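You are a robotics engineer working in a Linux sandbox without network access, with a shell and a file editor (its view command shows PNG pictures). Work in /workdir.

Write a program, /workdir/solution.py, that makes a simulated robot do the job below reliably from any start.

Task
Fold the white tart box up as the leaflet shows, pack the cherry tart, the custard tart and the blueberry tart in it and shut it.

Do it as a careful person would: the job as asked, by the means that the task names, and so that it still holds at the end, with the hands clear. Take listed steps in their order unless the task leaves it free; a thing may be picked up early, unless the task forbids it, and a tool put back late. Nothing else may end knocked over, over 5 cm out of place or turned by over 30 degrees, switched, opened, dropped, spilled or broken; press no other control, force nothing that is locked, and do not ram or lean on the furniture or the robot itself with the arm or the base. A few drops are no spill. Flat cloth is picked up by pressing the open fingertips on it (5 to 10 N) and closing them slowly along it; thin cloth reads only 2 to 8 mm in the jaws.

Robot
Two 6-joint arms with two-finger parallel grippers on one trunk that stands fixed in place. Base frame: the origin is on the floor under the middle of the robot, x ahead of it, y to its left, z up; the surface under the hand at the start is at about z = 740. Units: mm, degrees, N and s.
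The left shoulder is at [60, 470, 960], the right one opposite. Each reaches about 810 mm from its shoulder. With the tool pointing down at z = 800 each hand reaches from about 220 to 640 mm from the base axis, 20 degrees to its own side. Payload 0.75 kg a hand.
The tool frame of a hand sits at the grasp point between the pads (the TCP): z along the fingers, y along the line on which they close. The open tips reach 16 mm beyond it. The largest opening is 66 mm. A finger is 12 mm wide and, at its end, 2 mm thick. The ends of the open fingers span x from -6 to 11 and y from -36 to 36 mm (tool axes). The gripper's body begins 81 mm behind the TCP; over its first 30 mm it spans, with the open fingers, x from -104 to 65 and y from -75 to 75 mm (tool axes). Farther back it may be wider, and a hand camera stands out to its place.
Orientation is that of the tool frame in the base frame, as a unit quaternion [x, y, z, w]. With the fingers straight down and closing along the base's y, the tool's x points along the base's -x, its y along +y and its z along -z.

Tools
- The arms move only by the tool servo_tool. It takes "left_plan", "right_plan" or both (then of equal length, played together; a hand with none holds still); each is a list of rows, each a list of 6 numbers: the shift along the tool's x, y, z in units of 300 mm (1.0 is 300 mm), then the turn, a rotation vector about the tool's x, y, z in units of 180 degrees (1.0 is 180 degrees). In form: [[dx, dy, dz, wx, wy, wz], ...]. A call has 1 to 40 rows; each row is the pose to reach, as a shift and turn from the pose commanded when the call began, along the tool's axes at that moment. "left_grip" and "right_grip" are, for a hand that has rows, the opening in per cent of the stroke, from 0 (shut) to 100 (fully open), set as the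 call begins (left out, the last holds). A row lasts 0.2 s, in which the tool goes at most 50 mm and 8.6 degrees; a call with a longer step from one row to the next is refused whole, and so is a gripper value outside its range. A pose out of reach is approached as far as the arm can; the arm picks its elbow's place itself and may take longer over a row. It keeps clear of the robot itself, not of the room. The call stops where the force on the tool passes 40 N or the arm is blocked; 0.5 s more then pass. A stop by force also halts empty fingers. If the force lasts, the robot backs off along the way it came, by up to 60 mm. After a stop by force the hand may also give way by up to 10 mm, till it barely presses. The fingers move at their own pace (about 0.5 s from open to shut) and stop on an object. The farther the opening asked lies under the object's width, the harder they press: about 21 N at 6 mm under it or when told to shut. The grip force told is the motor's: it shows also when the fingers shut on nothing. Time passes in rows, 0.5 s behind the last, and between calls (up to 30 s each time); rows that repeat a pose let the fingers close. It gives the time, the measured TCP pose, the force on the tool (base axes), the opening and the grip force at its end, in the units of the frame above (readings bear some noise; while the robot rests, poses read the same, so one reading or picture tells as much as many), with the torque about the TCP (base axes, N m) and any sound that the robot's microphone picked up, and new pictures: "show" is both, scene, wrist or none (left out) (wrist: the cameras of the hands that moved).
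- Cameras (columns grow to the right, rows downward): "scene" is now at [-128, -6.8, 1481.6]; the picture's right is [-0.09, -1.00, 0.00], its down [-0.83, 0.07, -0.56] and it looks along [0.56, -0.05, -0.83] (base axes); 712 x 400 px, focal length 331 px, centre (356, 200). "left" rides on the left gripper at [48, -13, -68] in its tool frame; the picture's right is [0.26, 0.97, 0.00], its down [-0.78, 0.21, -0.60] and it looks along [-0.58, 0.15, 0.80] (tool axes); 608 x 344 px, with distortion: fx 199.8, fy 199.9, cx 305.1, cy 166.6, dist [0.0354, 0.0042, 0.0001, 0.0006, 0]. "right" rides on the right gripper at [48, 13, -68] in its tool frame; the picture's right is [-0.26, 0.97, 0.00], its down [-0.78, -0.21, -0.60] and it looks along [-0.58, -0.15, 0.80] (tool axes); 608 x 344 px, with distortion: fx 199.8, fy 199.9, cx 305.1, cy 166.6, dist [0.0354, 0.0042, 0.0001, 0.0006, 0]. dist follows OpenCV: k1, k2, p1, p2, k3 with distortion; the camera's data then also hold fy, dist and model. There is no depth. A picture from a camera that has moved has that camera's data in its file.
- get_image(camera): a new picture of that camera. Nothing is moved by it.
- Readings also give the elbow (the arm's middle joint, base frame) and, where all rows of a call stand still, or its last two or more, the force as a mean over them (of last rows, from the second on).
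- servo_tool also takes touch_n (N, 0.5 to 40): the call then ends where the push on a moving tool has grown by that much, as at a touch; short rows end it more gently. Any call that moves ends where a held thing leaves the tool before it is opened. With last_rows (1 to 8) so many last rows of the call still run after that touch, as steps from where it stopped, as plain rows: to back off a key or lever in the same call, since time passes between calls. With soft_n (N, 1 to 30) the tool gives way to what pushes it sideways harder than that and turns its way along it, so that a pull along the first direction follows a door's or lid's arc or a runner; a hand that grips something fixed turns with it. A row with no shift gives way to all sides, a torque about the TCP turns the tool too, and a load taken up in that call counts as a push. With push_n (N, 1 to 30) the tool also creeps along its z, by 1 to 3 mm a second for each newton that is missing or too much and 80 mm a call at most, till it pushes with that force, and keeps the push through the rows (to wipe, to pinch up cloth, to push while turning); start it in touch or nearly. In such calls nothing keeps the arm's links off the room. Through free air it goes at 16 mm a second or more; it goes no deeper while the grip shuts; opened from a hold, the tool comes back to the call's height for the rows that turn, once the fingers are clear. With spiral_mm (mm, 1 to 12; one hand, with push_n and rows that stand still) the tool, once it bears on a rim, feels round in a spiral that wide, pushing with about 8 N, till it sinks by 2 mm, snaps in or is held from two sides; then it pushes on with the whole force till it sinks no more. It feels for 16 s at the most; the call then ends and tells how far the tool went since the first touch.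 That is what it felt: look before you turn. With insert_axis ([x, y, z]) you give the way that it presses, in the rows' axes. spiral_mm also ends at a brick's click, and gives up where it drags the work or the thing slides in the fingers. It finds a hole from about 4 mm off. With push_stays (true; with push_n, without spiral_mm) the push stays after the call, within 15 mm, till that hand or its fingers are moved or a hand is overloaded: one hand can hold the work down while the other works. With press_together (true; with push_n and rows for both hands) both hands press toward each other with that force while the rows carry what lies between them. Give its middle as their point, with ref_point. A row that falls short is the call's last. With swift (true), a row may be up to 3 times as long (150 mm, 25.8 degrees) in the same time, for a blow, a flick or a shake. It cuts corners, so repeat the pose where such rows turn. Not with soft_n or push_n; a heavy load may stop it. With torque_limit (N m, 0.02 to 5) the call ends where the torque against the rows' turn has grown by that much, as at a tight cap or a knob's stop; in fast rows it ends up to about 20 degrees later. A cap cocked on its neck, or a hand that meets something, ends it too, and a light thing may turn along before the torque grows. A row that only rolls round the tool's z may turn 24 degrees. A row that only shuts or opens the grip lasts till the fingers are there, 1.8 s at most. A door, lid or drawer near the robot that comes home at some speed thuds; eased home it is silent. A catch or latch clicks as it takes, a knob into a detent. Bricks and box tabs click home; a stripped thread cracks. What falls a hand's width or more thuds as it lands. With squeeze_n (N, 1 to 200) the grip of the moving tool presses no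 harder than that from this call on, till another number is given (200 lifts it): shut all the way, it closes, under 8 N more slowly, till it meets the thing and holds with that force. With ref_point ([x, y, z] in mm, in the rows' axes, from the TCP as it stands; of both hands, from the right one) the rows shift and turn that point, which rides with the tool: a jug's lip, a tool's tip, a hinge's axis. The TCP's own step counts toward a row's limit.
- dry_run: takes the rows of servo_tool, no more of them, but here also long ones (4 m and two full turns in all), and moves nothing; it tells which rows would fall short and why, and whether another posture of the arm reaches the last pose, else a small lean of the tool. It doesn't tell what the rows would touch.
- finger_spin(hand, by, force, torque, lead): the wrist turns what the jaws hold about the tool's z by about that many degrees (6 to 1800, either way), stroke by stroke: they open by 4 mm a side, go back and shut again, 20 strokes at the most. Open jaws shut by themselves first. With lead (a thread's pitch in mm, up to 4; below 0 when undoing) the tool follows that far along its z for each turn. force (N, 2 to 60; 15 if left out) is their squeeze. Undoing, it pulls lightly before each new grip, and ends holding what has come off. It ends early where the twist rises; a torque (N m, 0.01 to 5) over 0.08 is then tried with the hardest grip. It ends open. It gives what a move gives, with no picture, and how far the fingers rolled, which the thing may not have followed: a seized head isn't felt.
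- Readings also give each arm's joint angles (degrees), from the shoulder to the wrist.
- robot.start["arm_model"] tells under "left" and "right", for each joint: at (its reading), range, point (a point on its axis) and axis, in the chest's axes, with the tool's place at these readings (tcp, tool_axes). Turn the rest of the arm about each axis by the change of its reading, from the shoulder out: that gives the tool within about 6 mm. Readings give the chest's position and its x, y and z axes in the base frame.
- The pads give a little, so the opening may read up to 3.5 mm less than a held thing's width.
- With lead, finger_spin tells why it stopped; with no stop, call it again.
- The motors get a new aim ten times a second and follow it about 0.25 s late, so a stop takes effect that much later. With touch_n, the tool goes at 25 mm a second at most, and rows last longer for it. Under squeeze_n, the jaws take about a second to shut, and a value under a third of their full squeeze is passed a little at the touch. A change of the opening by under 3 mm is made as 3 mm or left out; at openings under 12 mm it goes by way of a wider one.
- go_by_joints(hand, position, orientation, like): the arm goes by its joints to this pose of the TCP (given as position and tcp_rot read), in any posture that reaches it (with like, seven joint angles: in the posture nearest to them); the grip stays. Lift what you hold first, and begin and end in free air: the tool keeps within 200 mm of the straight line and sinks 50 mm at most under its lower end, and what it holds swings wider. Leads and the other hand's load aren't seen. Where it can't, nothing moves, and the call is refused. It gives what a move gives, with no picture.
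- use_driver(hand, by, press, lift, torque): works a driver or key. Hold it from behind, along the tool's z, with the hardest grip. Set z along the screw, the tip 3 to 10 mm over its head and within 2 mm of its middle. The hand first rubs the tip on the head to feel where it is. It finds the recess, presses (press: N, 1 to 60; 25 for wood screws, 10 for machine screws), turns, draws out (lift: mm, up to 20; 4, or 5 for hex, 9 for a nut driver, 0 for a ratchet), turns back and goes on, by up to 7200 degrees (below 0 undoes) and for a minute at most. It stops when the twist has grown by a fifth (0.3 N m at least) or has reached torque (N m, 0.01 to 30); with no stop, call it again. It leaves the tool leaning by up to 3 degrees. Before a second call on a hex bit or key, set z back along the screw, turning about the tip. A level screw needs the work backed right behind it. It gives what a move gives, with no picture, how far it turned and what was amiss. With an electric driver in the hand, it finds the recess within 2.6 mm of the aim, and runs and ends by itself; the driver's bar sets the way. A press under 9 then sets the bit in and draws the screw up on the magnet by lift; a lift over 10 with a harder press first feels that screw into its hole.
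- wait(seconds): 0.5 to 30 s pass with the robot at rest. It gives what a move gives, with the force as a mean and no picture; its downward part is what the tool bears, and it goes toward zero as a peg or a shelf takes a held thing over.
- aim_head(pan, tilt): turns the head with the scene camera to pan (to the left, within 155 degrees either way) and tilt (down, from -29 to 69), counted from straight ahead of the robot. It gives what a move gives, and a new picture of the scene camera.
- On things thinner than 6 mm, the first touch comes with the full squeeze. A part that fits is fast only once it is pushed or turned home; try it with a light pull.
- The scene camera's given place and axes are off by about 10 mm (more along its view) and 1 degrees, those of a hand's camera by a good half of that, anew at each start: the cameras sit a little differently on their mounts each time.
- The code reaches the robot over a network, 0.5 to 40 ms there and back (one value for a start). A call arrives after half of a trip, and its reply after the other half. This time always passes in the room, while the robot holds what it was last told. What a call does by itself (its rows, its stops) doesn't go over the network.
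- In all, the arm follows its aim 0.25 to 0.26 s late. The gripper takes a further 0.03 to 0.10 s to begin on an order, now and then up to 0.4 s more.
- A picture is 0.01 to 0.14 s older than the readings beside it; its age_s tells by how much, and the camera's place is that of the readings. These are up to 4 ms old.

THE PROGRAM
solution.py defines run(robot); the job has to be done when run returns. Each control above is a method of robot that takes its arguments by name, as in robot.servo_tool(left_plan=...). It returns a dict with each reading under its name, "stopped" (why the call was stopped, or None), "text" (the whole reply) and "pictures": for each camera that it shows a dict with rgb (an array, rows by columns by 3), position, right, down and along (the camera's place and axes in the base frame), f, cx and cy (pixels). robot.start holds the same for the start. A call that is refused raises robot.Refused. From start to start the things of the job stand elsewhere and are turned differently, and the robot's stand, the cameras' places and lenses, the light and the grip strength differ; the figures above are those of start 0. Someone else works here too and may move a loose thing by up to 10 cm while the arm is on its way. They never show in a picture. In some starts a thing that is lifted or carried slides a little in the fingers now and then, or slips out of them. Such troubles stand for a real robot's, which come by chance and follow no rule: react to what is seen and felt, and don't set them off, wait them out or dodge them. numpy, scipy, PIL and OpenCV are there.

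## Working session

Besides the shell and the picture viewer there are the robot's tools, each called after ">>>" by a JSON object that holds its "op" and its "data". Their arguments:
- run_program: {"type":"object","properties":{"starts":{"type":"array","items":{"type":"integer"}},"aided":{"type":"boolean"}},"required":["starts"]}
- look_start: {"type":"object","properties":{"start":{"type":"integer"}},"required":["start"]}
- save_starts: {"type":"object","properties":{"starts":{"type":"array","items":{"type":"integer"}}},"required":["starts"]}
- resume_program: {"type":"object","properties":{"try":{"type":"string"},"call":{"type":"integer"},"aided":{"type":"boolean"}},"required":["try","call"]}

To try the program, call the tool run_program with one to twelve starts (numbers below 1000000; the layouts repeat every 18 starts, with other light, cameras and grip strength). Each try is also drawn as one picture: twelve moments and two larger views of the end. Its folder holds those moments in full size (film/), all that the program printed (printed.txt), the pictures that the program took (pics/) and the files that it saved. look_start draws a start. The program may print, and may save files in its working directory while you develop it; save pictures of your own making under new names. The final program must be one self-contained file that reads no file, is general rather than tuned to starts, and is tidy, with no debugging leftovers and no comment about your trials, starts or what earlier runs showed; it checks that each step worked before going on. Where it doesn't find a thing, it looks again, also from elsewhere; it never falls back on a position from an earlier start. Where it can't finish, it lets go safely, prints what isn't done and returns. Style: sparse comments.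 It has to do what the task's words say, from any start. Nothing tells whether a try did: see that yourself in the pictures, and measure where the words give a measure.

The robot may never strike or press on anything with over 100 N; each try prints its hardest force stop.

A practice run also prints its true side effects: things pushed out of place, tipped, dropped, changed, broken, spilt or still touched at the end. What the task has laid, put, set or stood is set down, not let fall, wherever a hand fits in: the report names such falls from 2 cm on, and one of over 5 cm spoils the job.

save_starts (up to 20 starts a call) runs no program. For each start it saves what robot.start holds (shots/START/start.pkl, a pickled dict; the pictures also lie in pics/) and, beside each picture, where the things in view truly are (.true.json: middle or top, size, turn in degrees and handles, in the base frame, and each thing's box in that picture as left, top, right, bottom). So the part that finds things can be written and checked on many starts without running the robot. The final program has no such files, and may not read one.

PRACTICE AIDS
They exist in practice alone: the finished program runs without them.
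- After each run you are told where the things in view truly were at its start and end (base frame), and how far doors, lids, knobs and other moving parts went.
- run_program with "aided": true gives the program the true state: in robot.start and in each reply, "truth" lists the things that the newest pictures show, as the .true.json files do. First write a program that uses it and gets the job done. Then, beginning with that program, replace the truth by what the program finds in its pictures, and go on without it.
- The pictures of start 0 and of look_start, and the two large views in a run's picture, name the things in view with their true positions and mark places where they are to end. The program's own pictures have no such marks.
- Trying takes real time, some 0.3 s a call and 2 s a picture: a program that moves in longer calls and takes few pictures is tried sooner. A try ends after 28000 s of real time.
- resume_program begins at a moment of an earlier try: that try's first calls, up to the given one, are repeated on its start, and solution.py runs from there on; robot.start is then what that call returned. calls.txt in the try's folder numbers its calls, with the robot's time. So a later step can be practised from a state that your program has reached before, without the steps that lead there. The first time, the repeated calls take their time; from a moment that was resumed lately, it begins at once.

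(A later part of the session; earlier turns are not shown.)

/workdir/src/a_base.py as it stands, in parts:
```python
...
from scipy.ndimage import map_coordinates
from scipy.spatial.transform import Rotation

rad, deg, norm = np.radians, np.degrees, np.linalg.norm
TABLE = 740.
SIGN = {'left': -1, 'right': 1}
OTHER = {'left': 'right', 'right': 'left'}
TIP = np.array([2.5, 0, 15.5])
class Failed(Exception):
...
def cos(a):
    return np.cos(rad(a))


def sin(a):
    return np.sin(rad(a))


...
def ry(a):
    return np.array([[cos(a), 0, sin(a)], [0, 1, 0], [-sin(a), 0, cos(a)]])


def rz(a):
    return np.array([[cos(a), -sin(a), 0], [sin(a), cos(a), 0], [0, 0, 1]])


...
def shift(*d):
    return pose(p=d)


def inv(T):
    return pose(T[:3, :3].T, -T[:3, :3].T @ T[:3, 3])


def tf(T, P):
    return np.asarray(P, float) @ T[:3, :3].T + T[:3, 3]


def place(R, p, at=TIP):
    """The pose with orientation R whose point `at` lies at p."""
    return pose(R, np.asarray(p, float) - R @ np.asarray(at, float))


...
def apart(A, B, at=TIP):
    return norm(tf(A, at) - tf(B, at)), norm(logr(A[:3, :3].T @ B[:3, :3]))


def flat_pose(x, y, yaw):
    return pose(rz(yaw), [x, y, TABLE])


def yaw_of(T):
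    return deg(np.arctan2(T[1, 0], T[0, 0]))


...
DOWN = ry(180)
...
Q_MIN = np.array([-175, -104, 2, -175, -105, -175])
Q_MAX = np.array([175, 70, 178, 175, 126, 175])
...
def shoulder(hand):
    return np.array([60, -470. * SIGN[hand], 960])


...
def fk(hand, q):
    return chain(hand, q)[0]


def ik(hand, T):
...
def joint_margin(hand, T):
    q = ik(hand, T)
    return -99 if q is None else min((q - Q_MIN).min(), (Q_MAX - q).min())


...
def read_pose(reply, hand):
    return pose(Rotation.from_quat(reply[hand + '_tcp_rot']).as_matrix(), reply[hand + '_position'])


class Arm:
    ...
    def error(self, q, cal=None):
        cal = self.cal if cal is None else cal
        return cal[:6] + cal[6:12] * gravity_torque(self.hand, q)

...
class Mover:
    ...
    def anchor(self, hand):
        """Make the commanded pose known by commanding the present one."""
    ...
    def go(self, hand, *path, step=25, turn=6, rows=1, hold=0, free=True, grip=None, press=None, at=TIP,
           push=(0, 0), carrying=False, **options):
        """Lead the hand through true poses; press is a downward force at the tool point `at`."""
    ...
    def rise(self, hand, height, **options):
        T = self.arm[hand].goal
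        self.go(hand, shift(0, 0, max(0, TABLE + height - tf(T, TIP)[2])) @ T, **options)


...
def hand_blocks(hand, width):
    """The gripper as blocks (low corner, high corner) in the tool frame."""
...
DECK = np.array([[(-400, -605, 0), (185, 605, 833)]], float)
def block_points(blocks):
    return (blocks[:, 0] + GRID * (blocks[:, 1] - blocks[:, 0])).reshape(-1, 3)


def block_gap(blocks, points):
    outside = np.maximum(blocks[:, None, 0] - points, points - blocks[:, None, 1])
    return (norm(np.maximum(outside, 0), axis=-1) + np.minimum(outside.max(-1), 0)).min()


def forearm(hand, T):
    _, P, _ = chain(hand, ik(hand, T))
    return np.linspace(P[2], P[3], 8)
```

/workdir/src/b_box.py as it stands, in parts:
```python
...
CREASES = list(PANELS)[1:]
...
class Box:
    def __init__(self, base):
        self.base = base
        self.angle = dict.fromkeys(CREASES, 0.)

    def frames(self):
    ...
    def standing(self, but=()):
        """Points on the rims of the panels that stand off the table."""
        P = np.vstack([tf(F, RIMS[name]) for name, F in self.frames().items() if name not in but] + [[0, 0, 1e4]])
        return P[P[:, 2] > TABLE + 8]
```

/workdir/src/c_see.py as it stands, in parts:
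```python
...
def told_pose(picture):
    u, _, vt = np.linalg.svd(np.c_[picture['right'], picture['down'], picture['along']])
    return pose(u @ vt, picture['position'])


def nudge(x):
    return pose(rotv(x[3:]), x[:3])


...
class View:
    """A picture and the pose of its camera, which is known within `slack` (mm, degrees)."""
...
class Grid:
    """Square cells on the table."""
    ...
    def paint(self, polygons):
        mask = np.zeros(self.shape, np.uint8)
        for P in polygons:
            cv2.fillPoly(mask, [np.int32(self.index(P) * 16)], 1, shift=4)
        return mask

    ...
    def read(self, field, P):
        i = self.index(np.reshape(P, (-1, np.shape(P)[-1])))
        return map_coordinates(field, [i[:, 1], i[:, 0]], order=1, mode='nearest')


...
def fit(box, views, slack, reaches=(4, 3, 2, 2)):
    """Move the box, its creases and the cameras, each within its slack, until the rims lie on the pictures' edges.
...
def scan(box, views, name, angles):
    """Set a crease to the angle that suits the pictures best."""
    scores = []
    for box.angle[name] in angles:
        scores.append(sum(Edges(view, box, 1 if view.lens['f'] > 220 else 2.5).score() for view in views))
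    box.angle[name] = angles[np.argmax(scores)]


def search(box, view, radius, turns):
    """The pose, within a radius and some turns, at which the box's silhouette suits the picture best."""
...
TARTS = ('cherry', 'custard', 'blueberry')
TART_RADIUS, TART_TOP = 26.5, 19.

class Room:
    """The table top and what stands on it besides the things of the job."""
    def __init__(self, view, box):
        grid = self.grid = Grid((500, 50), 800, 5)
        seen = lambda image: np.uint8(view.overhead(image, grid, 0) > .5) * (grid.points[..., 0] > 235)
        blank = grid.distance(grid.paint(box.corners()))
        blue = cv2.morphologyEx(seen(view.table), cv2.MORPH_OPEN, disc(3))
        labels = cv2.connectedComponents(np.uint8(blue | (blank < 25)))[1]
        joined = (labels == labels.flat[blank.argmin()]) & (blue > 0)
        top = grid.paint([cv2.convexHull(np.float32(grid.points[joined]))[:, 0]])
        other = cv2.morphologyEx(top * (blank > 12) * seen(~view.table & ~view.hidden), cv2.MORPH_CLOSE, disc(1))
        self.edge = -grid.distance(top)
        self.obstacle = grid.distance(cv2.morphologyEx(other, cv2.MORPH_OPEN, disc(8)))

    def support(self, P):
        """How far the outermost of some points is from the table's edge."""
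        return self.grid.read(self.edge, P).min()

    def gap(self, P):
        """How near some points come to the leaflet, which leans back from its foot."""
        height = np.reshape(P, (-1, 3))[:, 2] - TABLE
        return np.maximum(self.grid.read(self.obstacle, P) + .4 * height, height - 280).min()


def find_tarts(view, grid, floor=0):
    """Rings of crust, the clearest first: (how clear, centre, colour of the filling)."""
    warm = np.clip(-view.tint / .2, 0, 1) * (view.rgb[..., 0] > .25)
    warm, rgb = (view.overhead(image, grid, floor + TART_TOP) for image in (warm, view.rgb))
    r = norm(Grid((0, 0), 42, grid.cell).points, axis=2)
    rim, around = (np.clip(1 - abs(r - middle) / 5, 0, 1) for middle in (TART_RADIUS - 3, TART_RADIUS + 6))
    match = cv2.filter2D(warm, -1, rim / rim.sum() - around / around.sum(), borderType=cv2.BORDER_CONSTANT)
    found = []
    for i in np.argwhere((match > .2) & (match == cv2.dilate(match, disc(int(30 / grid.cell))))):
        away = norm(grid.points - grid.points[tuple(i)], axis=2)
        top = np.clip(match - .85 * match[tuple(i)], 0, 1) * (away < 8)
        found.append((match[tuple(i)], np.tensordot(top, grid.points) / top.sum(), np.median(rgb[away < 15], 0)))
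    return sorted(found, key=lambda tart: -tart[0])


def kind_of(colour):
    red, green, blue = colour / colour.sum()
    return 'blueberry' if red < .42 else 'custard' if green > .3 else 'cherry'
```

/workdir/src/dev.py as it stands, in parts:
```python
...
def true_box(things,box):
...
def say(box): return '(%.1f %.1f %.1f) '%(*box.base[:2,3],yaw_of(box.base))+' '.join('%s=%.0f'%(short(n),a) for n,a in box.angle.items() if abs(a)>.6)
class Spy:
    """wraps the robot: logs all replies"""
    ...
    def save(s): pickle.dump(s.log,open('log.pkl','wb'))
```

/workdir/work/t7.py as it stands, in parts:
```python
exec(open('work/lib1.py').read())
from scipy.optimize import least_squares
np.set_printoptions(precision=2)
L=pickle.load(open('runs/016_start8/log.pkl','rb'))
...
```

View /workdir/work/a.png

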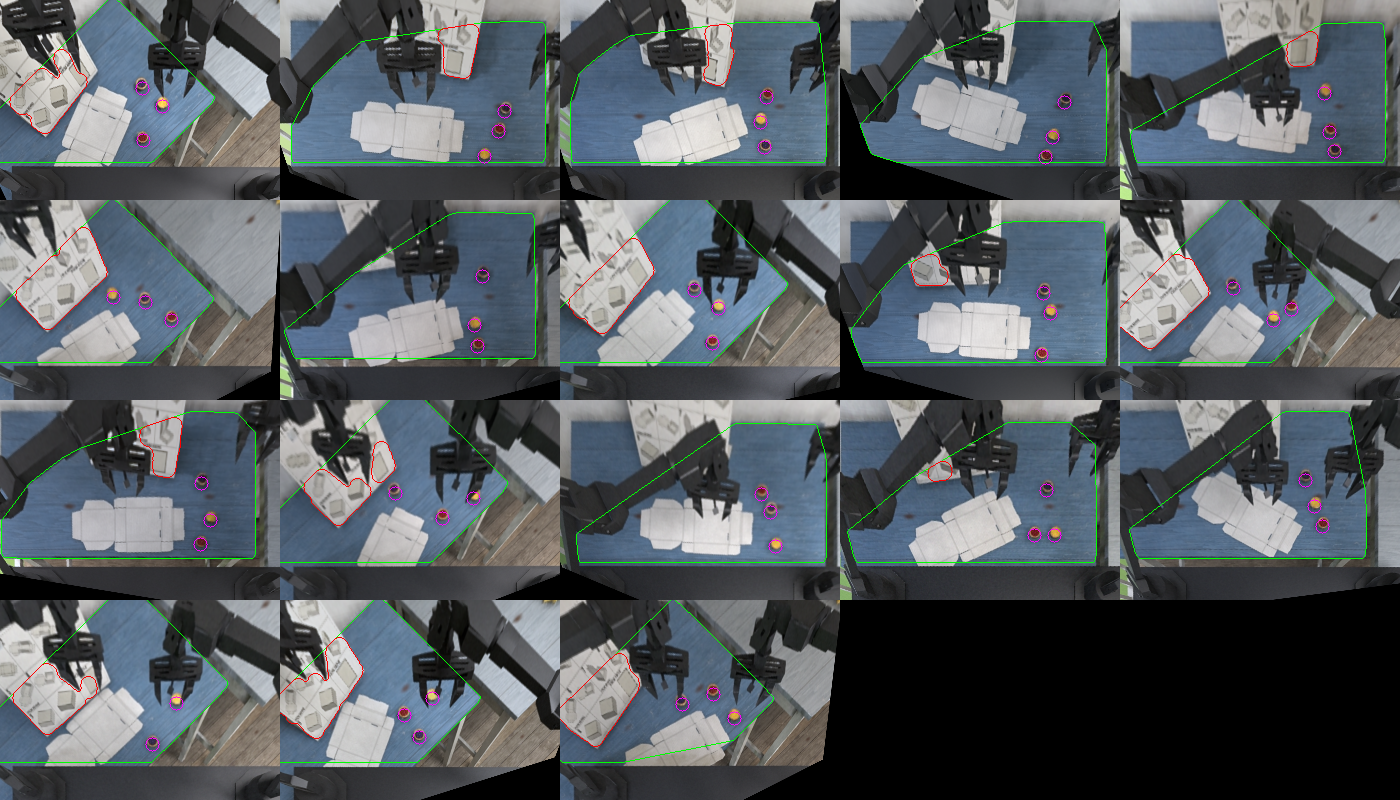

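```bash
cd /workdir; python3 - <<'E'
import pickle,numpy as np
L=pickle.load(open('runs/058_start8/log.pkl','rb'))
for r in L:
    if r.get('call')=='get_image': print([k for k in r]); print(r['text'][:400]); break
E
grep '^#' runs/037_start8/printed.txt | cut -c1-150; grep '^#' runs/028_start8/printed.txt | cut -c1-150;  grep '^#' runs/044_start8/printed.txt | cut -c1-170; sed -n '/^def script/,$p' runs/037_start8/solution.py;  sed -n '/^def script/,$p' runs/044_start8/solution.py; sed -n '/^def script/,$p' runs/049_start8/solution.py; cat runs/049_start8/printed.txt | cut -c1-200
```

```text
['stopped', 'text', 'taken', 'truth', 'pictures', 'call', 'cal', 'goal', 'tag']
taken
# 3 begin (409.5 37.5 -76.5) ns=82 nw=93 fs=84 fw=95 fbe=-4
# 27 lift flap (411.3 33.9 -76.1) fla=32 ns=82 nw=93 fs=84 fw=95 fbe=-4
# 51 fold flap (411.7 33.9 -76.0) fla=60 ns=82 nw=93 fs=84 fw=95 fbe=-4
# 65 slid (423.7 33.2 -76.4) fla=60 ns=81 nw=93 fs=85 fw=95 ffe=-4 fbe=-4
# 94 lift top (421.5 30.0 -76.8) top=1 inn=18 fla=59 ns=81 nw=93 fs=84 fw=95 ffe=-4 fbe=-4
# 3 begin (395.8 29.3 -80.1) 
# 23 lift far side (390.4 28.6 -79.3) ns=1 nbe=1 fs=29
# 49 fold far side (389.7 30.1 -79.7) ns=1 nbe=1 fs=85 ffe=-4 fbe=-4
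# 57 slid (425.0 31.1 -76.2) ns=1 nbe=1 fs=85 ffe=-4 fbe=-4
# 76 lift near side (429.3 31.6 -76.7) nbe=1 fs=84 ffe=-4 fbe=-4
# 93 lift near side (441.6 40.1 -73.2) fro=1 top=1 ns=25 nfe=1 nbe=1 fs=84 ffe=-4 fbe=-4
# 3 begin (421.5 30.0 -76.8) top=1 inn=18 fla=59 ns=81 nw=93 fs=84 fw=95 ffe=-4
# 30 near (419.1 32.9 -77.4) top=1 inn=18 fla=59 ns=93 nw=93 nfe=-36 nbe=-36 fs=84 fw=95 ffe=-4 fbe=-4
# 53 far (418.0 33.2 -77.7) top=1 inn=18 fla=59 ns=93 nw=93 nfe=-36 nbe=-36 fs=94 fw=95 ffe=-37 fbe=-37
# 63 slid (395.7 -22.2 -76.4) top=1 inn=18 fla=59 ns=93 nw=93 nfe=-36 nbe=-36 fs=90 fw=95 ffe=-37 fbe=-37
# 68 held (395.7 -22.3 -76.4) top=1 inn=18 fla=59 ns=93 nw=93 nfe=-36 nbe=-36 fs=90 fw=95 ffe=-37 fbe=-37
# 83 far front ear (396.6 -22.7 -76.2) top=1 inn=18 fla=59 ns=93 nw=93 nfe=-36 nbe=-36 fs=87 fw=95 ffe=86 fbe=-37
# 96 near front ear (395.7 -24.3 -75.9) top=1 inn=18 fla=59 ns=85 nw=93 nfe=85 nbe=-34 fs=87 fw=95 ffe=86 fbe=-37
# 143 locked (395.6 -23.3 -76.0) fro=51 top=56 inn=36 fla=59 ns=90 nw=93 nfe=87 nbe=-34 fs=90 fw=95 ffe=87 fbe=-37
def script(s):
    s.crease('left','flap',(0,30,-30),118,0,50)
    s.slide(flat_pose(425,35,-76)); s.look('slid'); s.park('left')
    s.lift('right','top',(0,),200-142.3,'inner',40,10)
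def script(s):
    if s.fake: s.box.angle.update({'near side':81,'far side':84,'near wing':93,'far wing':95,'flap':60,'inner':18})
    s.park('right')
    s.fold_over('left','near side',(65,45,25),154,5); s.look('near')
    s.fold_over('left','far side',(-65,-45),154,5); s.look('far')
    G=flat_pose(395,-25,-76); s.slide(G)
    if s.fake: s.box.base=G
    s.look('slid')
    s.hold('left',-50); s.look('held')
    s.ears('right','front')
    s.lock_front(); s.look('locked')
def script(s):
    s.all=True; h='right'; a=s.arm[h]; T=a.goal
    s.peek('start')
    for f in (8,14,20,26):
        s.go(h,shift(0,0,-3)@T,press=f,rows=4,hold=2); s.peek('f%d'%f); print(s.reply.keys() if f==8 else '', tf(a.pose,TIP)[2]-TABLE)
    s.go(h,a.pose,press=0,grip=22,rows=3,hold=2); s.peek('open')
    s.rise(h,90); s.look('up')
# 3 begin (395.8 -23.4 -75.8) fro=90 top=71 inn=110 ns=90 nfe=90 nbe=-34 fs=90 ffe=90 fbe=-37
    4 start (395.8 -23.4 -75.8)  l F[1. 1. 7.] m[ 0. -0. -0.] w0/25 r F[-1.  1.  5.] m[0. 0. 0.] w8/32
    6 f8 (395.8 -23.4 -75.8)  l F[1. 1. 5.] m[ 0. -0. -0.] w0/24 r F[ 3. -5. 22.] m[-0.  0.  3.] w8/32
dict_keys(['stopped', 'text', 'clock', 'left_position', 'left_tcp_rot', 'left_force', 'left_mean force', 'left_wrist_torque', 'left_gripper_width', 'left_finger_force', 'left_joint angles', 'left_elbo
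    8 f14 (396.0 -23.4 -75.7) top=73 inn=107 l F[-0. -0.  7.] m[ 0. -0. -0.] w0/24 r F[ 1. -1. 24.] m[-0.  0.  3.] w8/32
 13.208470664584183
    10 f20 (396.0 -23.4 -75.7) top=79 inn=101 l F[1. 0. 6.] m[ 0.  0. -0.] w0/24 r F[-1.  1. 33.] m[-0.  0.  2.] w8/32
 12.487864876927006
  NOTE 11 heard: click, click
    12 f26 (395.8 -23.4 -75.8) top=81 inn=99 l F[-0. -0.  7.] m[ 0.  0. -0.] w0/24 r F[-0.  2. 34.] m[-0.  0.  2.] w8/32
 12.19305522063712
  NOTE 13 stopped in row 2 (right hand): the force on the tool passed its limit at 40 N 
FAILED the right hand was stopped (stopped in row 2 (right hand): the force on the tool passed its limit at 40 N (the readings are from after the stop); the commanded pose is now the measured one)
```

```bash
cd /workdir; cat runs/057_start8/printed.txt | cut -c1-220; cat runs/047_start8/printed.txt | cut -c1-200; sed -n '/^def script/,$p' runs/047_start8/solution.py; sed -n '/^def script/,$p' runs/051_start8/solution.py
```

```text
# 3 begin (393.9 -24.0 -75.3) fro=90 top=82 inn=98 bac=41 fla=59 ns=89 nw=93 nbe=86 fs=90 fw=90 fbe=87
# 7 over (393.9 -24.0 -75.3) fro=90 top=82 inn=98 bac=40 fla=59 ns=89 nw=93 nbe=86 fs=90 fw=90 fbe=87
# 14 upright (393.9 -24.0 -75.3) fro=90 top=82 inn=98 bac=86 lid=3 fla=59 ns=89 nw=93 nbe=89 fs=90 fw=90 fbe=89
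# 16 lid (393.9 -24.0 -75.3) fro=90 top=82 inn=98 bac=90 lid=58 fla=59 ns=89 nw=93 nbe=90 fs=90 fw=90 fbe=90
# 18 lid (393.9 -24.0 -75.3) fro=90 top=82 inn=98 bac=90 lid=62 fla=59 ns=89 nw=93 nbe=90 fs=90 fw=90 fbe=90
# 21 lid (394.0 -24.5 -75.1) fro=90 top=82 inn=98 bac=90 lid=62 fla=59 ns=89 nw=93 nbe=90 fs=90 fw=90 fbe=90
# 23 lid (394.0 -29.8 -75.1) fro=90 top=82 inn=98 bac=90 lid=66 fla=59 ns=89 nw=93 nbe=90 fs=90 fw=90 fbe=90
# 25 lid (394.7 -34.3 -75.2) fro=90 top=82 inn=98 bac=90 lid=72 fla=59 ns=89 nw=93 nbe=90 fs=90 fw=90 fbe=90
    29 x95 (395.0 -34.3 -75.1) fla=68 l F[-2. -1.  3.] m[-1.  1. -3.] w66/0 r F[ 0.  3. -0.] m[ 4.  3. -1.] w39/0
    31 x84 (395.0 -34.8 -75.1) lid=68 fla=83 l F[-4.  0.  3.] m[-0.  1. -2.] w66/1 r F[ 2.  1. -2.] m[ 5.  3. -0.] w40/0
    33 x75 (394.9 -35.0 -75.3) lid=68 l F[-2. -1.  3.] m[-0.  1. -1.] w66/1 r F[ 1.  2. -1.] m[ 4.  2. -0.] w39/0
    38 insisted (393.8 -35.9 -76.3) lid=67 l F[-1.  0.  2.] m[-0.  1. -1.] w66/0 r F[ 2.  0. -1.] m[ 3. -0. -0.] w40/0
# 39 lid (393.8 -35.9 -76.3) fro=90 top=82 inn=98 bac=90 lid=67 fla=59 ns=89 nw=93 nbe=90 fs=90 fw=90 fbe=90
# 41 lid (397.3 -43.9 -76.2) fro=90 top=82 inn=98 bac=89 lid=70 fla=59 ns=89 nw=93 nbe=90 fs=90 fw=90 fbe=90
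# 43 lid (403.7 -50.6 -76.6) fro=90 top=82 inn=98 bac=90 lid=71 fla=59 ns=89 nw=93 nbe=90 fs=90 fw=90 fbe=90
# 45 lid (410.4 -57.2 -77.3) fro=90 top=82 inn=98 bac=90 lid=72 fla=59 ns=89 nw=93 nbe=90 fs=90 fw=90 fbe=90
# 48 away (414.1 -63.6 -78.7) fro=90 top=82 inn=97 bac=88 lid=93 fla=59 ns=89 nw=93 nbe=90 fs=90 fw=90 fbe=90
    51 pressed (414.1 -63.6 -78.7)  l F[1. 1. 3.] m[2. 4. 9.] w66/2 r F[0. 0. 2.] m[ 1. -4. -5.] w40/0
# 55 shut (408.0 -54.0 -78.3) fro=90 top=82 inn=97 bac=88 lid=94 fla=59 ns=90 nw=93 nbe=90 fs=90 fw=90 fbe=90
# 3 begin (396.0 -24.4 -76.0) top=1 inn=18 ns=85 nfe=85 nbe=-34 fs=87 fw=95 ffe=86 fbe=-37
    11 raised (395.8 -23.9 -75.9) fro=62 top=7 inn=28 r F[ 4. -2.  1.] m[7. 4. 0.] w0/24
    20 20 (395.8 -23.6 -75.8) fro=91 top=65 inn=36 nfe=95 ffe=93 r F[ 2. -3.  6.] m[2. 7. 6.] w38/0
    22 w42 (395.8 -23.6 -75.8) fro=90 top=91 inn=38 ns=89 nfe=93 fs=89 ffe=93 r F[ 2. -2.  4.] m[-3.  2.  4.] w42/0
  NOTE 23 stopped in row 3 (right hand): the held thing left the tool
    26 w35 (395.8 -23.8 -75.8) fro=90 top=97 inn=47 ns=90 nfe=90 fs=90 ffe=90 r F[-0.  0.  5.] m[-3.  1.  5.] w34/2
    28 w30 (396.0 -23.6 -75.7) fro=90 top=97 inn=56 ns=90 nfe=90 fs=90 ffe=90 r F[ 1. -1.  4.] m[-2.  4.  9.] w28/3
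    30 w30 (396.0 -23.6 -75.7) fro=90 top=97 inn=57 ns=90 nfe=90 fs=90 ffe=90 r F[-0. -1.  5.] m[-2.  4. 11.] w28/1
    32 w23 (396.0 -23.4 -75.7) fro=89 top=96 inn=64 ns=90 nfe=90 fs=90 ffe=90 r F[-4.  5. -2.] m[-4.  4. 10.] w24/7
    34 w16 (396.0 -23.4 -75.7) fro=89 top=84 inn=82 ns=90 nfe=90 fs=90 ffe=90 r F[-3.  4. -3.] m[-5.  5. 10.] w19/16
    36 w10 (396.0 -23.4 -75.7) fro=90 top=70 inn=107 ns=90 nfe=90 fs=90 ffe=90 r F[-5.  6. -2.] m[-4.  5. 10.] w11/9
    38 shut (396.0 -23.4 -75.7) fro=90 top=70 inn=110 ns=90 nfe=90 fs=90 ffe=90 r F[ 1. -1. -6.] m[-3.  5.  9.] w8/32
    40 open (396.0 -23.4 -75.7) fro=90 top=70 inn=108 ns=90 nfe=90 fs=90 ffe=90 r F[-1.  0. -1.] m[-4.  8. 12.] w20/0
# 42 locked (396.0 -23.4 -75.7) fro=90 top=70 inn=108 ns=90 nfe=90 nbe=-34 fs=90 fw=95 ffe=90 fbe=-37
def script(s):
    a=s.arm['left']; s.go('left',a.goal,press=15,rows=3)
    s.lock_front(); s.look('locked')
def script(s):
    if s.fake: s.box.base=flat_pose(396,-23,-76); s.box.angle.update({'near side':90,'far side':90,'near wing':93,'far wing':95,'flap':60,'inner':98,'top':81,'front':90,'near front ear':90,'far front ear':90,'near back ear':-35,'far back ear':-35})
    else: s.go('right',s.arm['right'].goal,grip=24,rows=2,hold=2,free=False)
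    s.rise('left',100); s.park('left')
    s.touching=('front','top','inner','near front ear','far front ear')
    s.hold('right',86,30,55,50); s.look('held')
    s.ears('left','back')
    s.park('left'); s.let_go('right'); s.touching=(); s.hold('right',30,15); s.look('held')
    s.lift_lid(55); s.look('lid',back=24)
```

```bash
cd /workdir; mkdir -p old; cp src/d_job.py old/d_job_v1.py; cp src/x1.py old/x1_v1.py; git init -q . 2>/dev/null; python3 - <<'E'
s=open('/workdir/src/c_see.py').read()
s=s.replace("TART_RADIUS, TART_TOP = 26.5, 19.","TART_RADIUS, TART_TOP = 26.5, 17.5")
s=s.replace("(match > .2) &","(match > .17) &")
s=s.replace("return 'blueberry' if red < .42 else 'custard' if green > .3 else 'cherry'","return 'blueberry' if blue > .31 else 'custard' if green > .31 else 'cherry'")
s=s.replace("    red, green, blue = colour / colour.sum()","    _, green, blue = colour / colour.sum()")
s=s.replace("top = grid.paint([cv2.convexHull(np.float32(grid.points[joined]))[:, 0]])","top = grid.paint([cv2.convexHull(np.float32(np.vstack([grid.points[joined], box.base[:2, 3]])))[:, 0]])")
s+='''

# ---------------------------------------------------------------- calibration

class Calibration:
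    """Where the arms and cameras truly are, reckoned from their sights of the box."""
    ARM = np.r_[[2.] * 6, [.3] * 6, [3.5] * 3, [.5] * 3]
    HEAD = np.array([10, 10, 18, 1, 1, 1.])

    def __init__(self, arms, start):
        self.arms, self.head = arms, np.zeros(6)
        self.mounts = {hand: inv(read_pose(start, hand)) @ told_pose(start['pictures'][hand]) for hand in arms}
        self.places, self.sights = [], []

    def joints(self, name, picture):
        return told_pose(picture) if name == 'scene' else ik(name, told_pose(picture) @ inv(self.mounts[name]))

    def camera(self, name, joints):
        if name == 'scene':
            return joints @ nudge(self.head)
        arm = self.arms[name]
        return fk(name, joints + arm.error(joints)) @ self.mounts[name] @ nudge(arm.cal[12:])

    def add(self, name, view, box, told):
        doubt = np.linalg.inv(told + np.diag(np.r_[[1e6] * 3, box.slack() ** -2., [1e-4] * 3, [1e-2] * 3]))[-6:, -6:]
        doubt += np.diag(np.repeat([.5, .12] if name in self.arms else [.3, .02], 3) ** 2)
        self.sights.append((name, self.joints(name, view.lens), len(self.places) - 1, inv(view.camera) @ box.base,
                            np.linalg.cholesky(np.linalg.inv(doubt)).T))

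    def solve(self):
        spread = np.r_[self.ARM, self.ARM, self.HEAD]

        def misses(x):
            self.arms['left'].cal, self.arms['right'].cal, self.head = x[:18], x[18:36], x[36:42]
            self.places = list(x[42:].reshape(-1, 3))
            out = [x[:42] / spread]
            for name, joints, k, seen, weight in self.sights:
                D = seen @ inv(flat_pose(*self.places[k])) @ self.camera(name, joints)
                miss = weight @ np.r_[D[:3, 3], deg(cv2.Rodrigues(D[:3, :3])[0][:, 0])]
                out.append(miss / (1 + miss @ miss / 20) ** .25)
            return np.concatenate(out)

        start = np.concatenate([self.arms['left'].cal, self.arms['right'].cal, self.head, *self.places])
        misses(least_squares(misses, start, method='lm', xtol=1e-5, ftol=1e-4).x)
'''
open('/workdir/src/c_see.py','w').write(s)
s=open('/workdir/src/a_base.py').read()
s=s.replace("from scipy.spatial.transform","from scipy.optimize import least_squares\nfrom scipy.spatial.transform")
open('/workdir/src/a_base.py','w').write(s)
s=open('/workdir/src/b_box.py').read()
s=s.replace('''    def __init__(self, base):
        self.base = base
        self.angle = dict.fromkeys(CREASES, 0.)
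''','''    def __init__(self, base, angle=()):
        self.base = base
        self.angle = dict.fromkeys(CREASES, 0.)
        self.angle.update(angle)

    def slack(self):
        """By how much each crease may have moved by itself."""
        return np.array([.01 if abs(a) < 1 else 2. for a in self.angle.values()])
''')
open('/workdir/src/b_box.py','w').write(s)
E
cat > src/d_plan.py <<'E'


# ---------------------------------------------------------------- moving about

OPEN = 66.
PARK = {hand: place(DOWN, [300, -440 * SIGN[hand], 950]) for hand in SIGN}


class Planner(Mover):
    def __init__(self, robot):
        super().__init__(robot)
        self.box = self.room = None
        self.tarts = {}
        self.touching = ()

    def ease(self, hand, path, width):
        """How much room the tightest pose of a path leaves; under 0 it is too tight."""
        joints = [ik(hand, T) for T in path]
        if any(q is None for q in joints) or abs(np.diff(joints + joints[-1:], axis=0)).max() > 150:
            return -999
        limit = min(min((q - Q_MIN).min(), (Q_MAX - q).min(), q[4] - 8, q[2] - 20) for q in joints)
        other = self.arm[OTHER[hand]]
        own, theirs = hand_blocks(hand, width), hand_blocks(other.hand, other.width)
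        points, their_points = block_points(own), tf(other.goal, block_points(theirs))
        their_arm, things = forearm(other.hand, other.goal), self.things()
        room = [4 * (limit - 7) if limit > 1 else limit - 100]
        for T in path:
            back, there = inv(T), tf(T, points)
            room += [block_gap(own, tf(back, their_points)) - 30, block_gap(own, tf(back, their_arm)) - 65,
                     block_gap(theirs, tf(inv(other.goal), there)) - 30, block_gap(DECK, there) - 25,
                     block_gap(theirs, tf(inv(other.goal), forearm(hand, T))) - 65,
                     tf(T, block_points(own[:4]))[:, 2].min() - TABLE - 5,
                     2 * (block_gap(own, tf(back, things)) - 8), self.room.gap(there) - 20 if self.room else 0]
        return min(room)

    def things(self):
        """Points on what stands about and is not to be touched."""
        points = [[[0, 0, 1e4]]] + [TART_RIM + [*centre, TABLE] for kind, centre in self.tarts.items()
                                    if kind not in self.touching]
        return np.vstack(points + ([self.box.standing(self.touching)] if self.box else []))

    def best(self, choices, rate):
        """The first choice with room enough, else the roomiest, and its room."""
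        found = None, -np.inf
        for choice in choices:
            room = rate(choice)
            if room > found[1]:
                found = choice, room
            if room >= 0:
                break
        return found

    def choose(self, hand, choices, path, width):
        choice, room = self.best(choices, lambda choice: self.ease(hand, path(choice), width))
        if room < -27:
            raise Failed('the %s hand finds no room for its work' % hand)
        return choice

    def swing(self, hand, T, **options):
        """Go to T through free air, by way of the hand's own side or from higher up if need be."""
        start = self.arm[hand].goal
        home = tf(PARK[hand], TIP)

        def leg(A, B):
            a, b = ik(hand, A), ik(hand, B)
            if a is None or b is None:
                return [B]
            n = int(max(abs(b - a).max() / 7, apart(A, B)[0] / 40)) + 1
            return [place(fk(hand, q)[:3, :3], p) for q, p in
                    zip(np.linspace(a, b, n + 1)[1:], np.linspace(tf(A, TIP), tf(B, TIP), n + 1)[1:])]

        def drawn_back(A, share, up):
            p, q = tf(A, TIP), ik(hand, A)
            p = p + (home - p) * share + [0, 0, up]
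            turn = deg(np.arctan2(*(p - shoulder(hand))[1::-1])) - SIGN[hand] * q[0]
            return place(rz(turn) @ A[:3, :3], p)

        if ik(hand, T) is None:
            raise Failed('a pose is out of reach')
        routes = [[]] + [[drawn_back(start, s, up), drawn_back(T, s, up)]
                         for s, up in ((.25, 20), (0, 70), (.5, 30), (1, 0), (.3, 130))]
        paths = [sum((leg(A, B) for A, B in zip([start] + route, route + [T])), []) for route in routes]
        touching, self.touching = self.touching, ()
        path = self.choose(hand, paths, lambda path: path[1:-1:2] or path, OPEN)
        self.touching = touching
        self.go(hand, *path, step=45, turn=8, **options)

    def park(self, hand):
        if apart(self.arm[hand].goal, PARK[hand])[0] > 5:
            self.rise(hand, 100)
            self.swing(hand, PARK[hand], grip=OPEN, squeeze_n=200)

    def hover(self, hand, T, height=100, **options):
        self.rise(hand, height)
        self.swing(hand, shift(0, 0, TABLE + height - tf(T, TIP)[2]) @ T, **options)


# ---------------------------------------------------------------- looking

class Moved(Failed):
    pass


class Looker(Planner):
    def __init__(self, robot):
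        super().__init__(robot)
        self.calibration = Calibration(self.arm, robot.start)

    def view(self, name, slack=None):
        picture = self.robot.get_image(camera=name)['pictures'][name]
        camera = self.calibration.camera(name, self.calibration.joints(name, picture))
        return View(picture, camera, slack or ((.5, .04) if name == 'scene' else (.5, .15)))

    def find_blank(self):
        for pan in (0, 25, -25):
            self.robot.aim_head(pan=pan, tilt=56)
            view, box = self.view('scene', (10, 1)), Box(flat_pose(420, 80, 0))
            box.base = search(box, view, 400, range(0, 360, 5))
            if fit(box, [view], np.r_[30, 30, 10, box.slack()], (8, 6, 4, 3, 2, 2))[1] > .5:
                self.box, self.room = box, Room(view, box)
                return
        raise Failed('the flat box is not found')

    def sight(self, name):
        """Add a picture of the box to the calibration, if the box is plain in it."""
        view, box = self.view(name, (15, 3)), Box(self.box.base, self.box.angle)
        view.camera = box.base @ inv(search(box, view, 70, range(-12, 13, 3))) @ view.camera
        told, share = fit(box, [view], np.r_[[.001] * 3, box.slack()], (16, 12, 8, 4, 3, 2, 2)[2 * (name == 'scene'):])
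        if share > .5:
            self.calibration.add(name, view, box, told)
        return view

    def viewpoints(self, hand, count):
        """Poses that show the box to a hand's camera from postures as unlike as can be."""
        leans = [(0, 0)] + [(lean, way) for lean in (22, 42) for way in range(0, 360, 60)]
        poses = [place(rz(way) @ ry(lean) @ rz(spin - way) @ DOWN, target, [-20, 0, distance])
                 for target in tf(self.box.base, [[70, 0, 0], [-50, 0, 0], [-170, 0, 0]]) if target[0] > 290
                 for lean, way in leans for spin in range(0, 360, 45) for distance in (140, 240)]
        poses = [T for T in poses if joint_margin(hand, T) > 10 and (abs(ik(hand, T)[3:] - [0, 75, 0]) < [70, 50, 140]).all()]
        postures = np.array([ik(hand, T) * [2, 2, 2, 1.5, 2, 1] for T in poses])
        chosen, unlike = [], norm(postures - postures.mean(0), axis=1) + 500
        while len(chosen) < count and unlike.max() > 0:
            i = unlike.argmax()
            unlike[i] = 0
            if self.ease(hand, [shift(0, 0, -30) @ poses[i]], OPEN) >= 0:
                chosen.append(poses[i])
                unlike = np.minimum(unlike, norm(postures - postures[i], axis=1))
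        return sorted(chosen, key=lambda T: ik(hand, T)[5])

    def survey(self, count):
        """Calibrate both arms and the head on the box where it lies."""
        calibration = self.calibration
        for hand in SIGN:
            self.park(hand)
        for hand in SIGN:
            for _ in range(3):
                before = len(calibration.sights)
                calibration.places.append([*self.box.base[:2, 3], yaw_of(self.box.base)])
                self.sight('scene')
                for T in self.viewpoints(hand, count):
                    self.swing(hand, T, grip=OPEN)
                    self.sight(hand)
                self.park(hand)
                start = self.box.base
                self.look()
                if apart(start, self.box.base, (0, 0, 0))[0] < 15 and len(calibration.sights) > before + 3:
                    break
                del calibration.sights[before:], calibration.places[-1]
            else:
                raise Failed('the %s camera does not make out the box' % hand)
            calibration.solve()
            self.box.base = flat_pose(*calibration.places[-1])
        for hand in SIGN:
            self.arm[hand].goal = self.arm[hand].pose
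        self.room = Room(self.view('scene'), self.box)

    def follow(self, views, creases):
        box, cameras = Box(self.box.base, self.box.angle), [view.camera for view in views]
        fit(box, views, np.r_[10, 10, 3, box.slack() / 20], (5, 3))
        for name, (low, high) in creases.items():
            scan(box, views, name, np.arange(low, high + 1, 4.))
        slack = np.where([name in creases for name in CREASES], 5, box.slack())
        share = fit(box, views, np.r_[10, 10, 3, slack], (3, 2, 2))[1]
        for view, camera in zip(views, cameras):
            view.camera = camera
        return box, share

    def look(self, creases={}):
        """Bring the model of the box up to date; the given creases may be anywhere in their ranges."""
        for attempt in range(3):
            near = [hand for hand, arm in self.arm.items() if apart(arm.goal, PARK[hand])[0] > 30 and not arm.press]
            views = [self.view(name) for name in ['scene'] + near]
            box, share = self.follow(views, creases)
            if share < .55:
                start, self.box.base = self.box.base, search(self.box, views[0], 150, range(-40, 41, 4))
                box, share = max((box, share), self.follow(views, creases), key=lambda found: found[1])
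                self.box.base = start
            if share > .4:
                self.box.base, self.box.angle = box.base, box.angle
                return views
            self.look_elsewhere(attempt)
        raise Failed('the box is lost from sight')

    def look_elsewhere(self, attempt):
        for hand, arm in self.arm.items():
            if not arm.press:
                self.park(hand)
        if attempt and not self.arm['right'].press:
            self.swing('right', self.viewpoints('right', 1)[0])

    def approach(self, hand, T, height=100, **options):
        """Hover over a pose at the box, and make sure that the box is still there."""
        start = self.box.base
        self.hover(hand, T, height, **options)
        self.look()
        if apart(start, self.box.base, tf(inv(start), T[:3, 3]))[0] > 3:
            raise Moved('the box has moved')

    def find_tarts(self):
        for attempt in range(4):
            found = {}
            for name in ['scene'] + ['right'] * (attempt > 1):
                for _, centre, colour in find_tarts(self.view(name), Grid((500, 0), 540, 2.5)):
                    if self.room.support(centre) > -15 and self.room.gap([*centre, TABLE]) > 0:
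                        found.setdefault(kind_of(colour), centre)
            self.tarts.update(found)
            if len(found) == len(TARTS):
                return
            self.look_elsewhere(attempt)
        raise Failed('the %s tart is not found' % ' and the '.join(set(TARTS) - set(found)))
E
python3 - <<'E'
s=open('/workdir/src/c_see.py').read()
s=s.replace("TART_RADIUS, TART_TOP = 26.5, 17.5\n","TART_RADIUS, TART_TOP = 26.5, 17.5\nTART_RIM = np.array([[23 * cos(a), 23 * sin(a), 18] for a in range(0, 360, 30)])\n")
open('/workdir/src/c_see.py','w').write(s)
E
cat > work/mk.sh <<'E'
cd /workdir; cat src/a_base.py src/b_box.py src/c_see.py src/d_plan.py src/e_job.py src/dev.py src/x1.py src/s.py > solution.py
E
rm src/d_job.py; cat > src/e_job.py <<'E'
class Job(Looker): pass
E
cat > src/x1.py <<'E'

class Dev(Job):
    def sight(s,name):
        n=len(s.calibration.sights); v=super().sight(name); s.robot.log[-1]['tag']='sight'
        if len(s.calibration.sights)==n: print('  sight rejected',name,len(s.robot.log)-1)
        return v
def run(robot):
    r=Spy(robot); j=Dev(r); r.job=j; t=time.time()
    try: script(j)
    except Failed as e: print('FAILED',e)
    finally: r.save(); print('real',round(time.time()-t))
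E
cat > src/s.py <<'E'
def script(s):
    for h in SIGN: s.anchor(h)
    for h in SIGN: s.park(h)
    s.find_blank(); print('found',say(s.box))
    for k in range(2):
        s.survey(8); tb=Box(np.eye(4)); true_box(s.robot.log[-1]['truth'],tb); print('survey',say(s.box),'true',say(tb))
        for h in SIGN: print(h,np.round(s.arm[h].cal,2).tolist())
    s.find_tarts(); T={t['name']:t for t in s.robot.log[-1]['truth']}; print({k:c-T[k+' tart']['centre'][:2] for k,c in s.tarts.items()})
E
bash work/mk.sh; python3 -c "exec(open('solution.py').read())"
```

```text
(no output)
```

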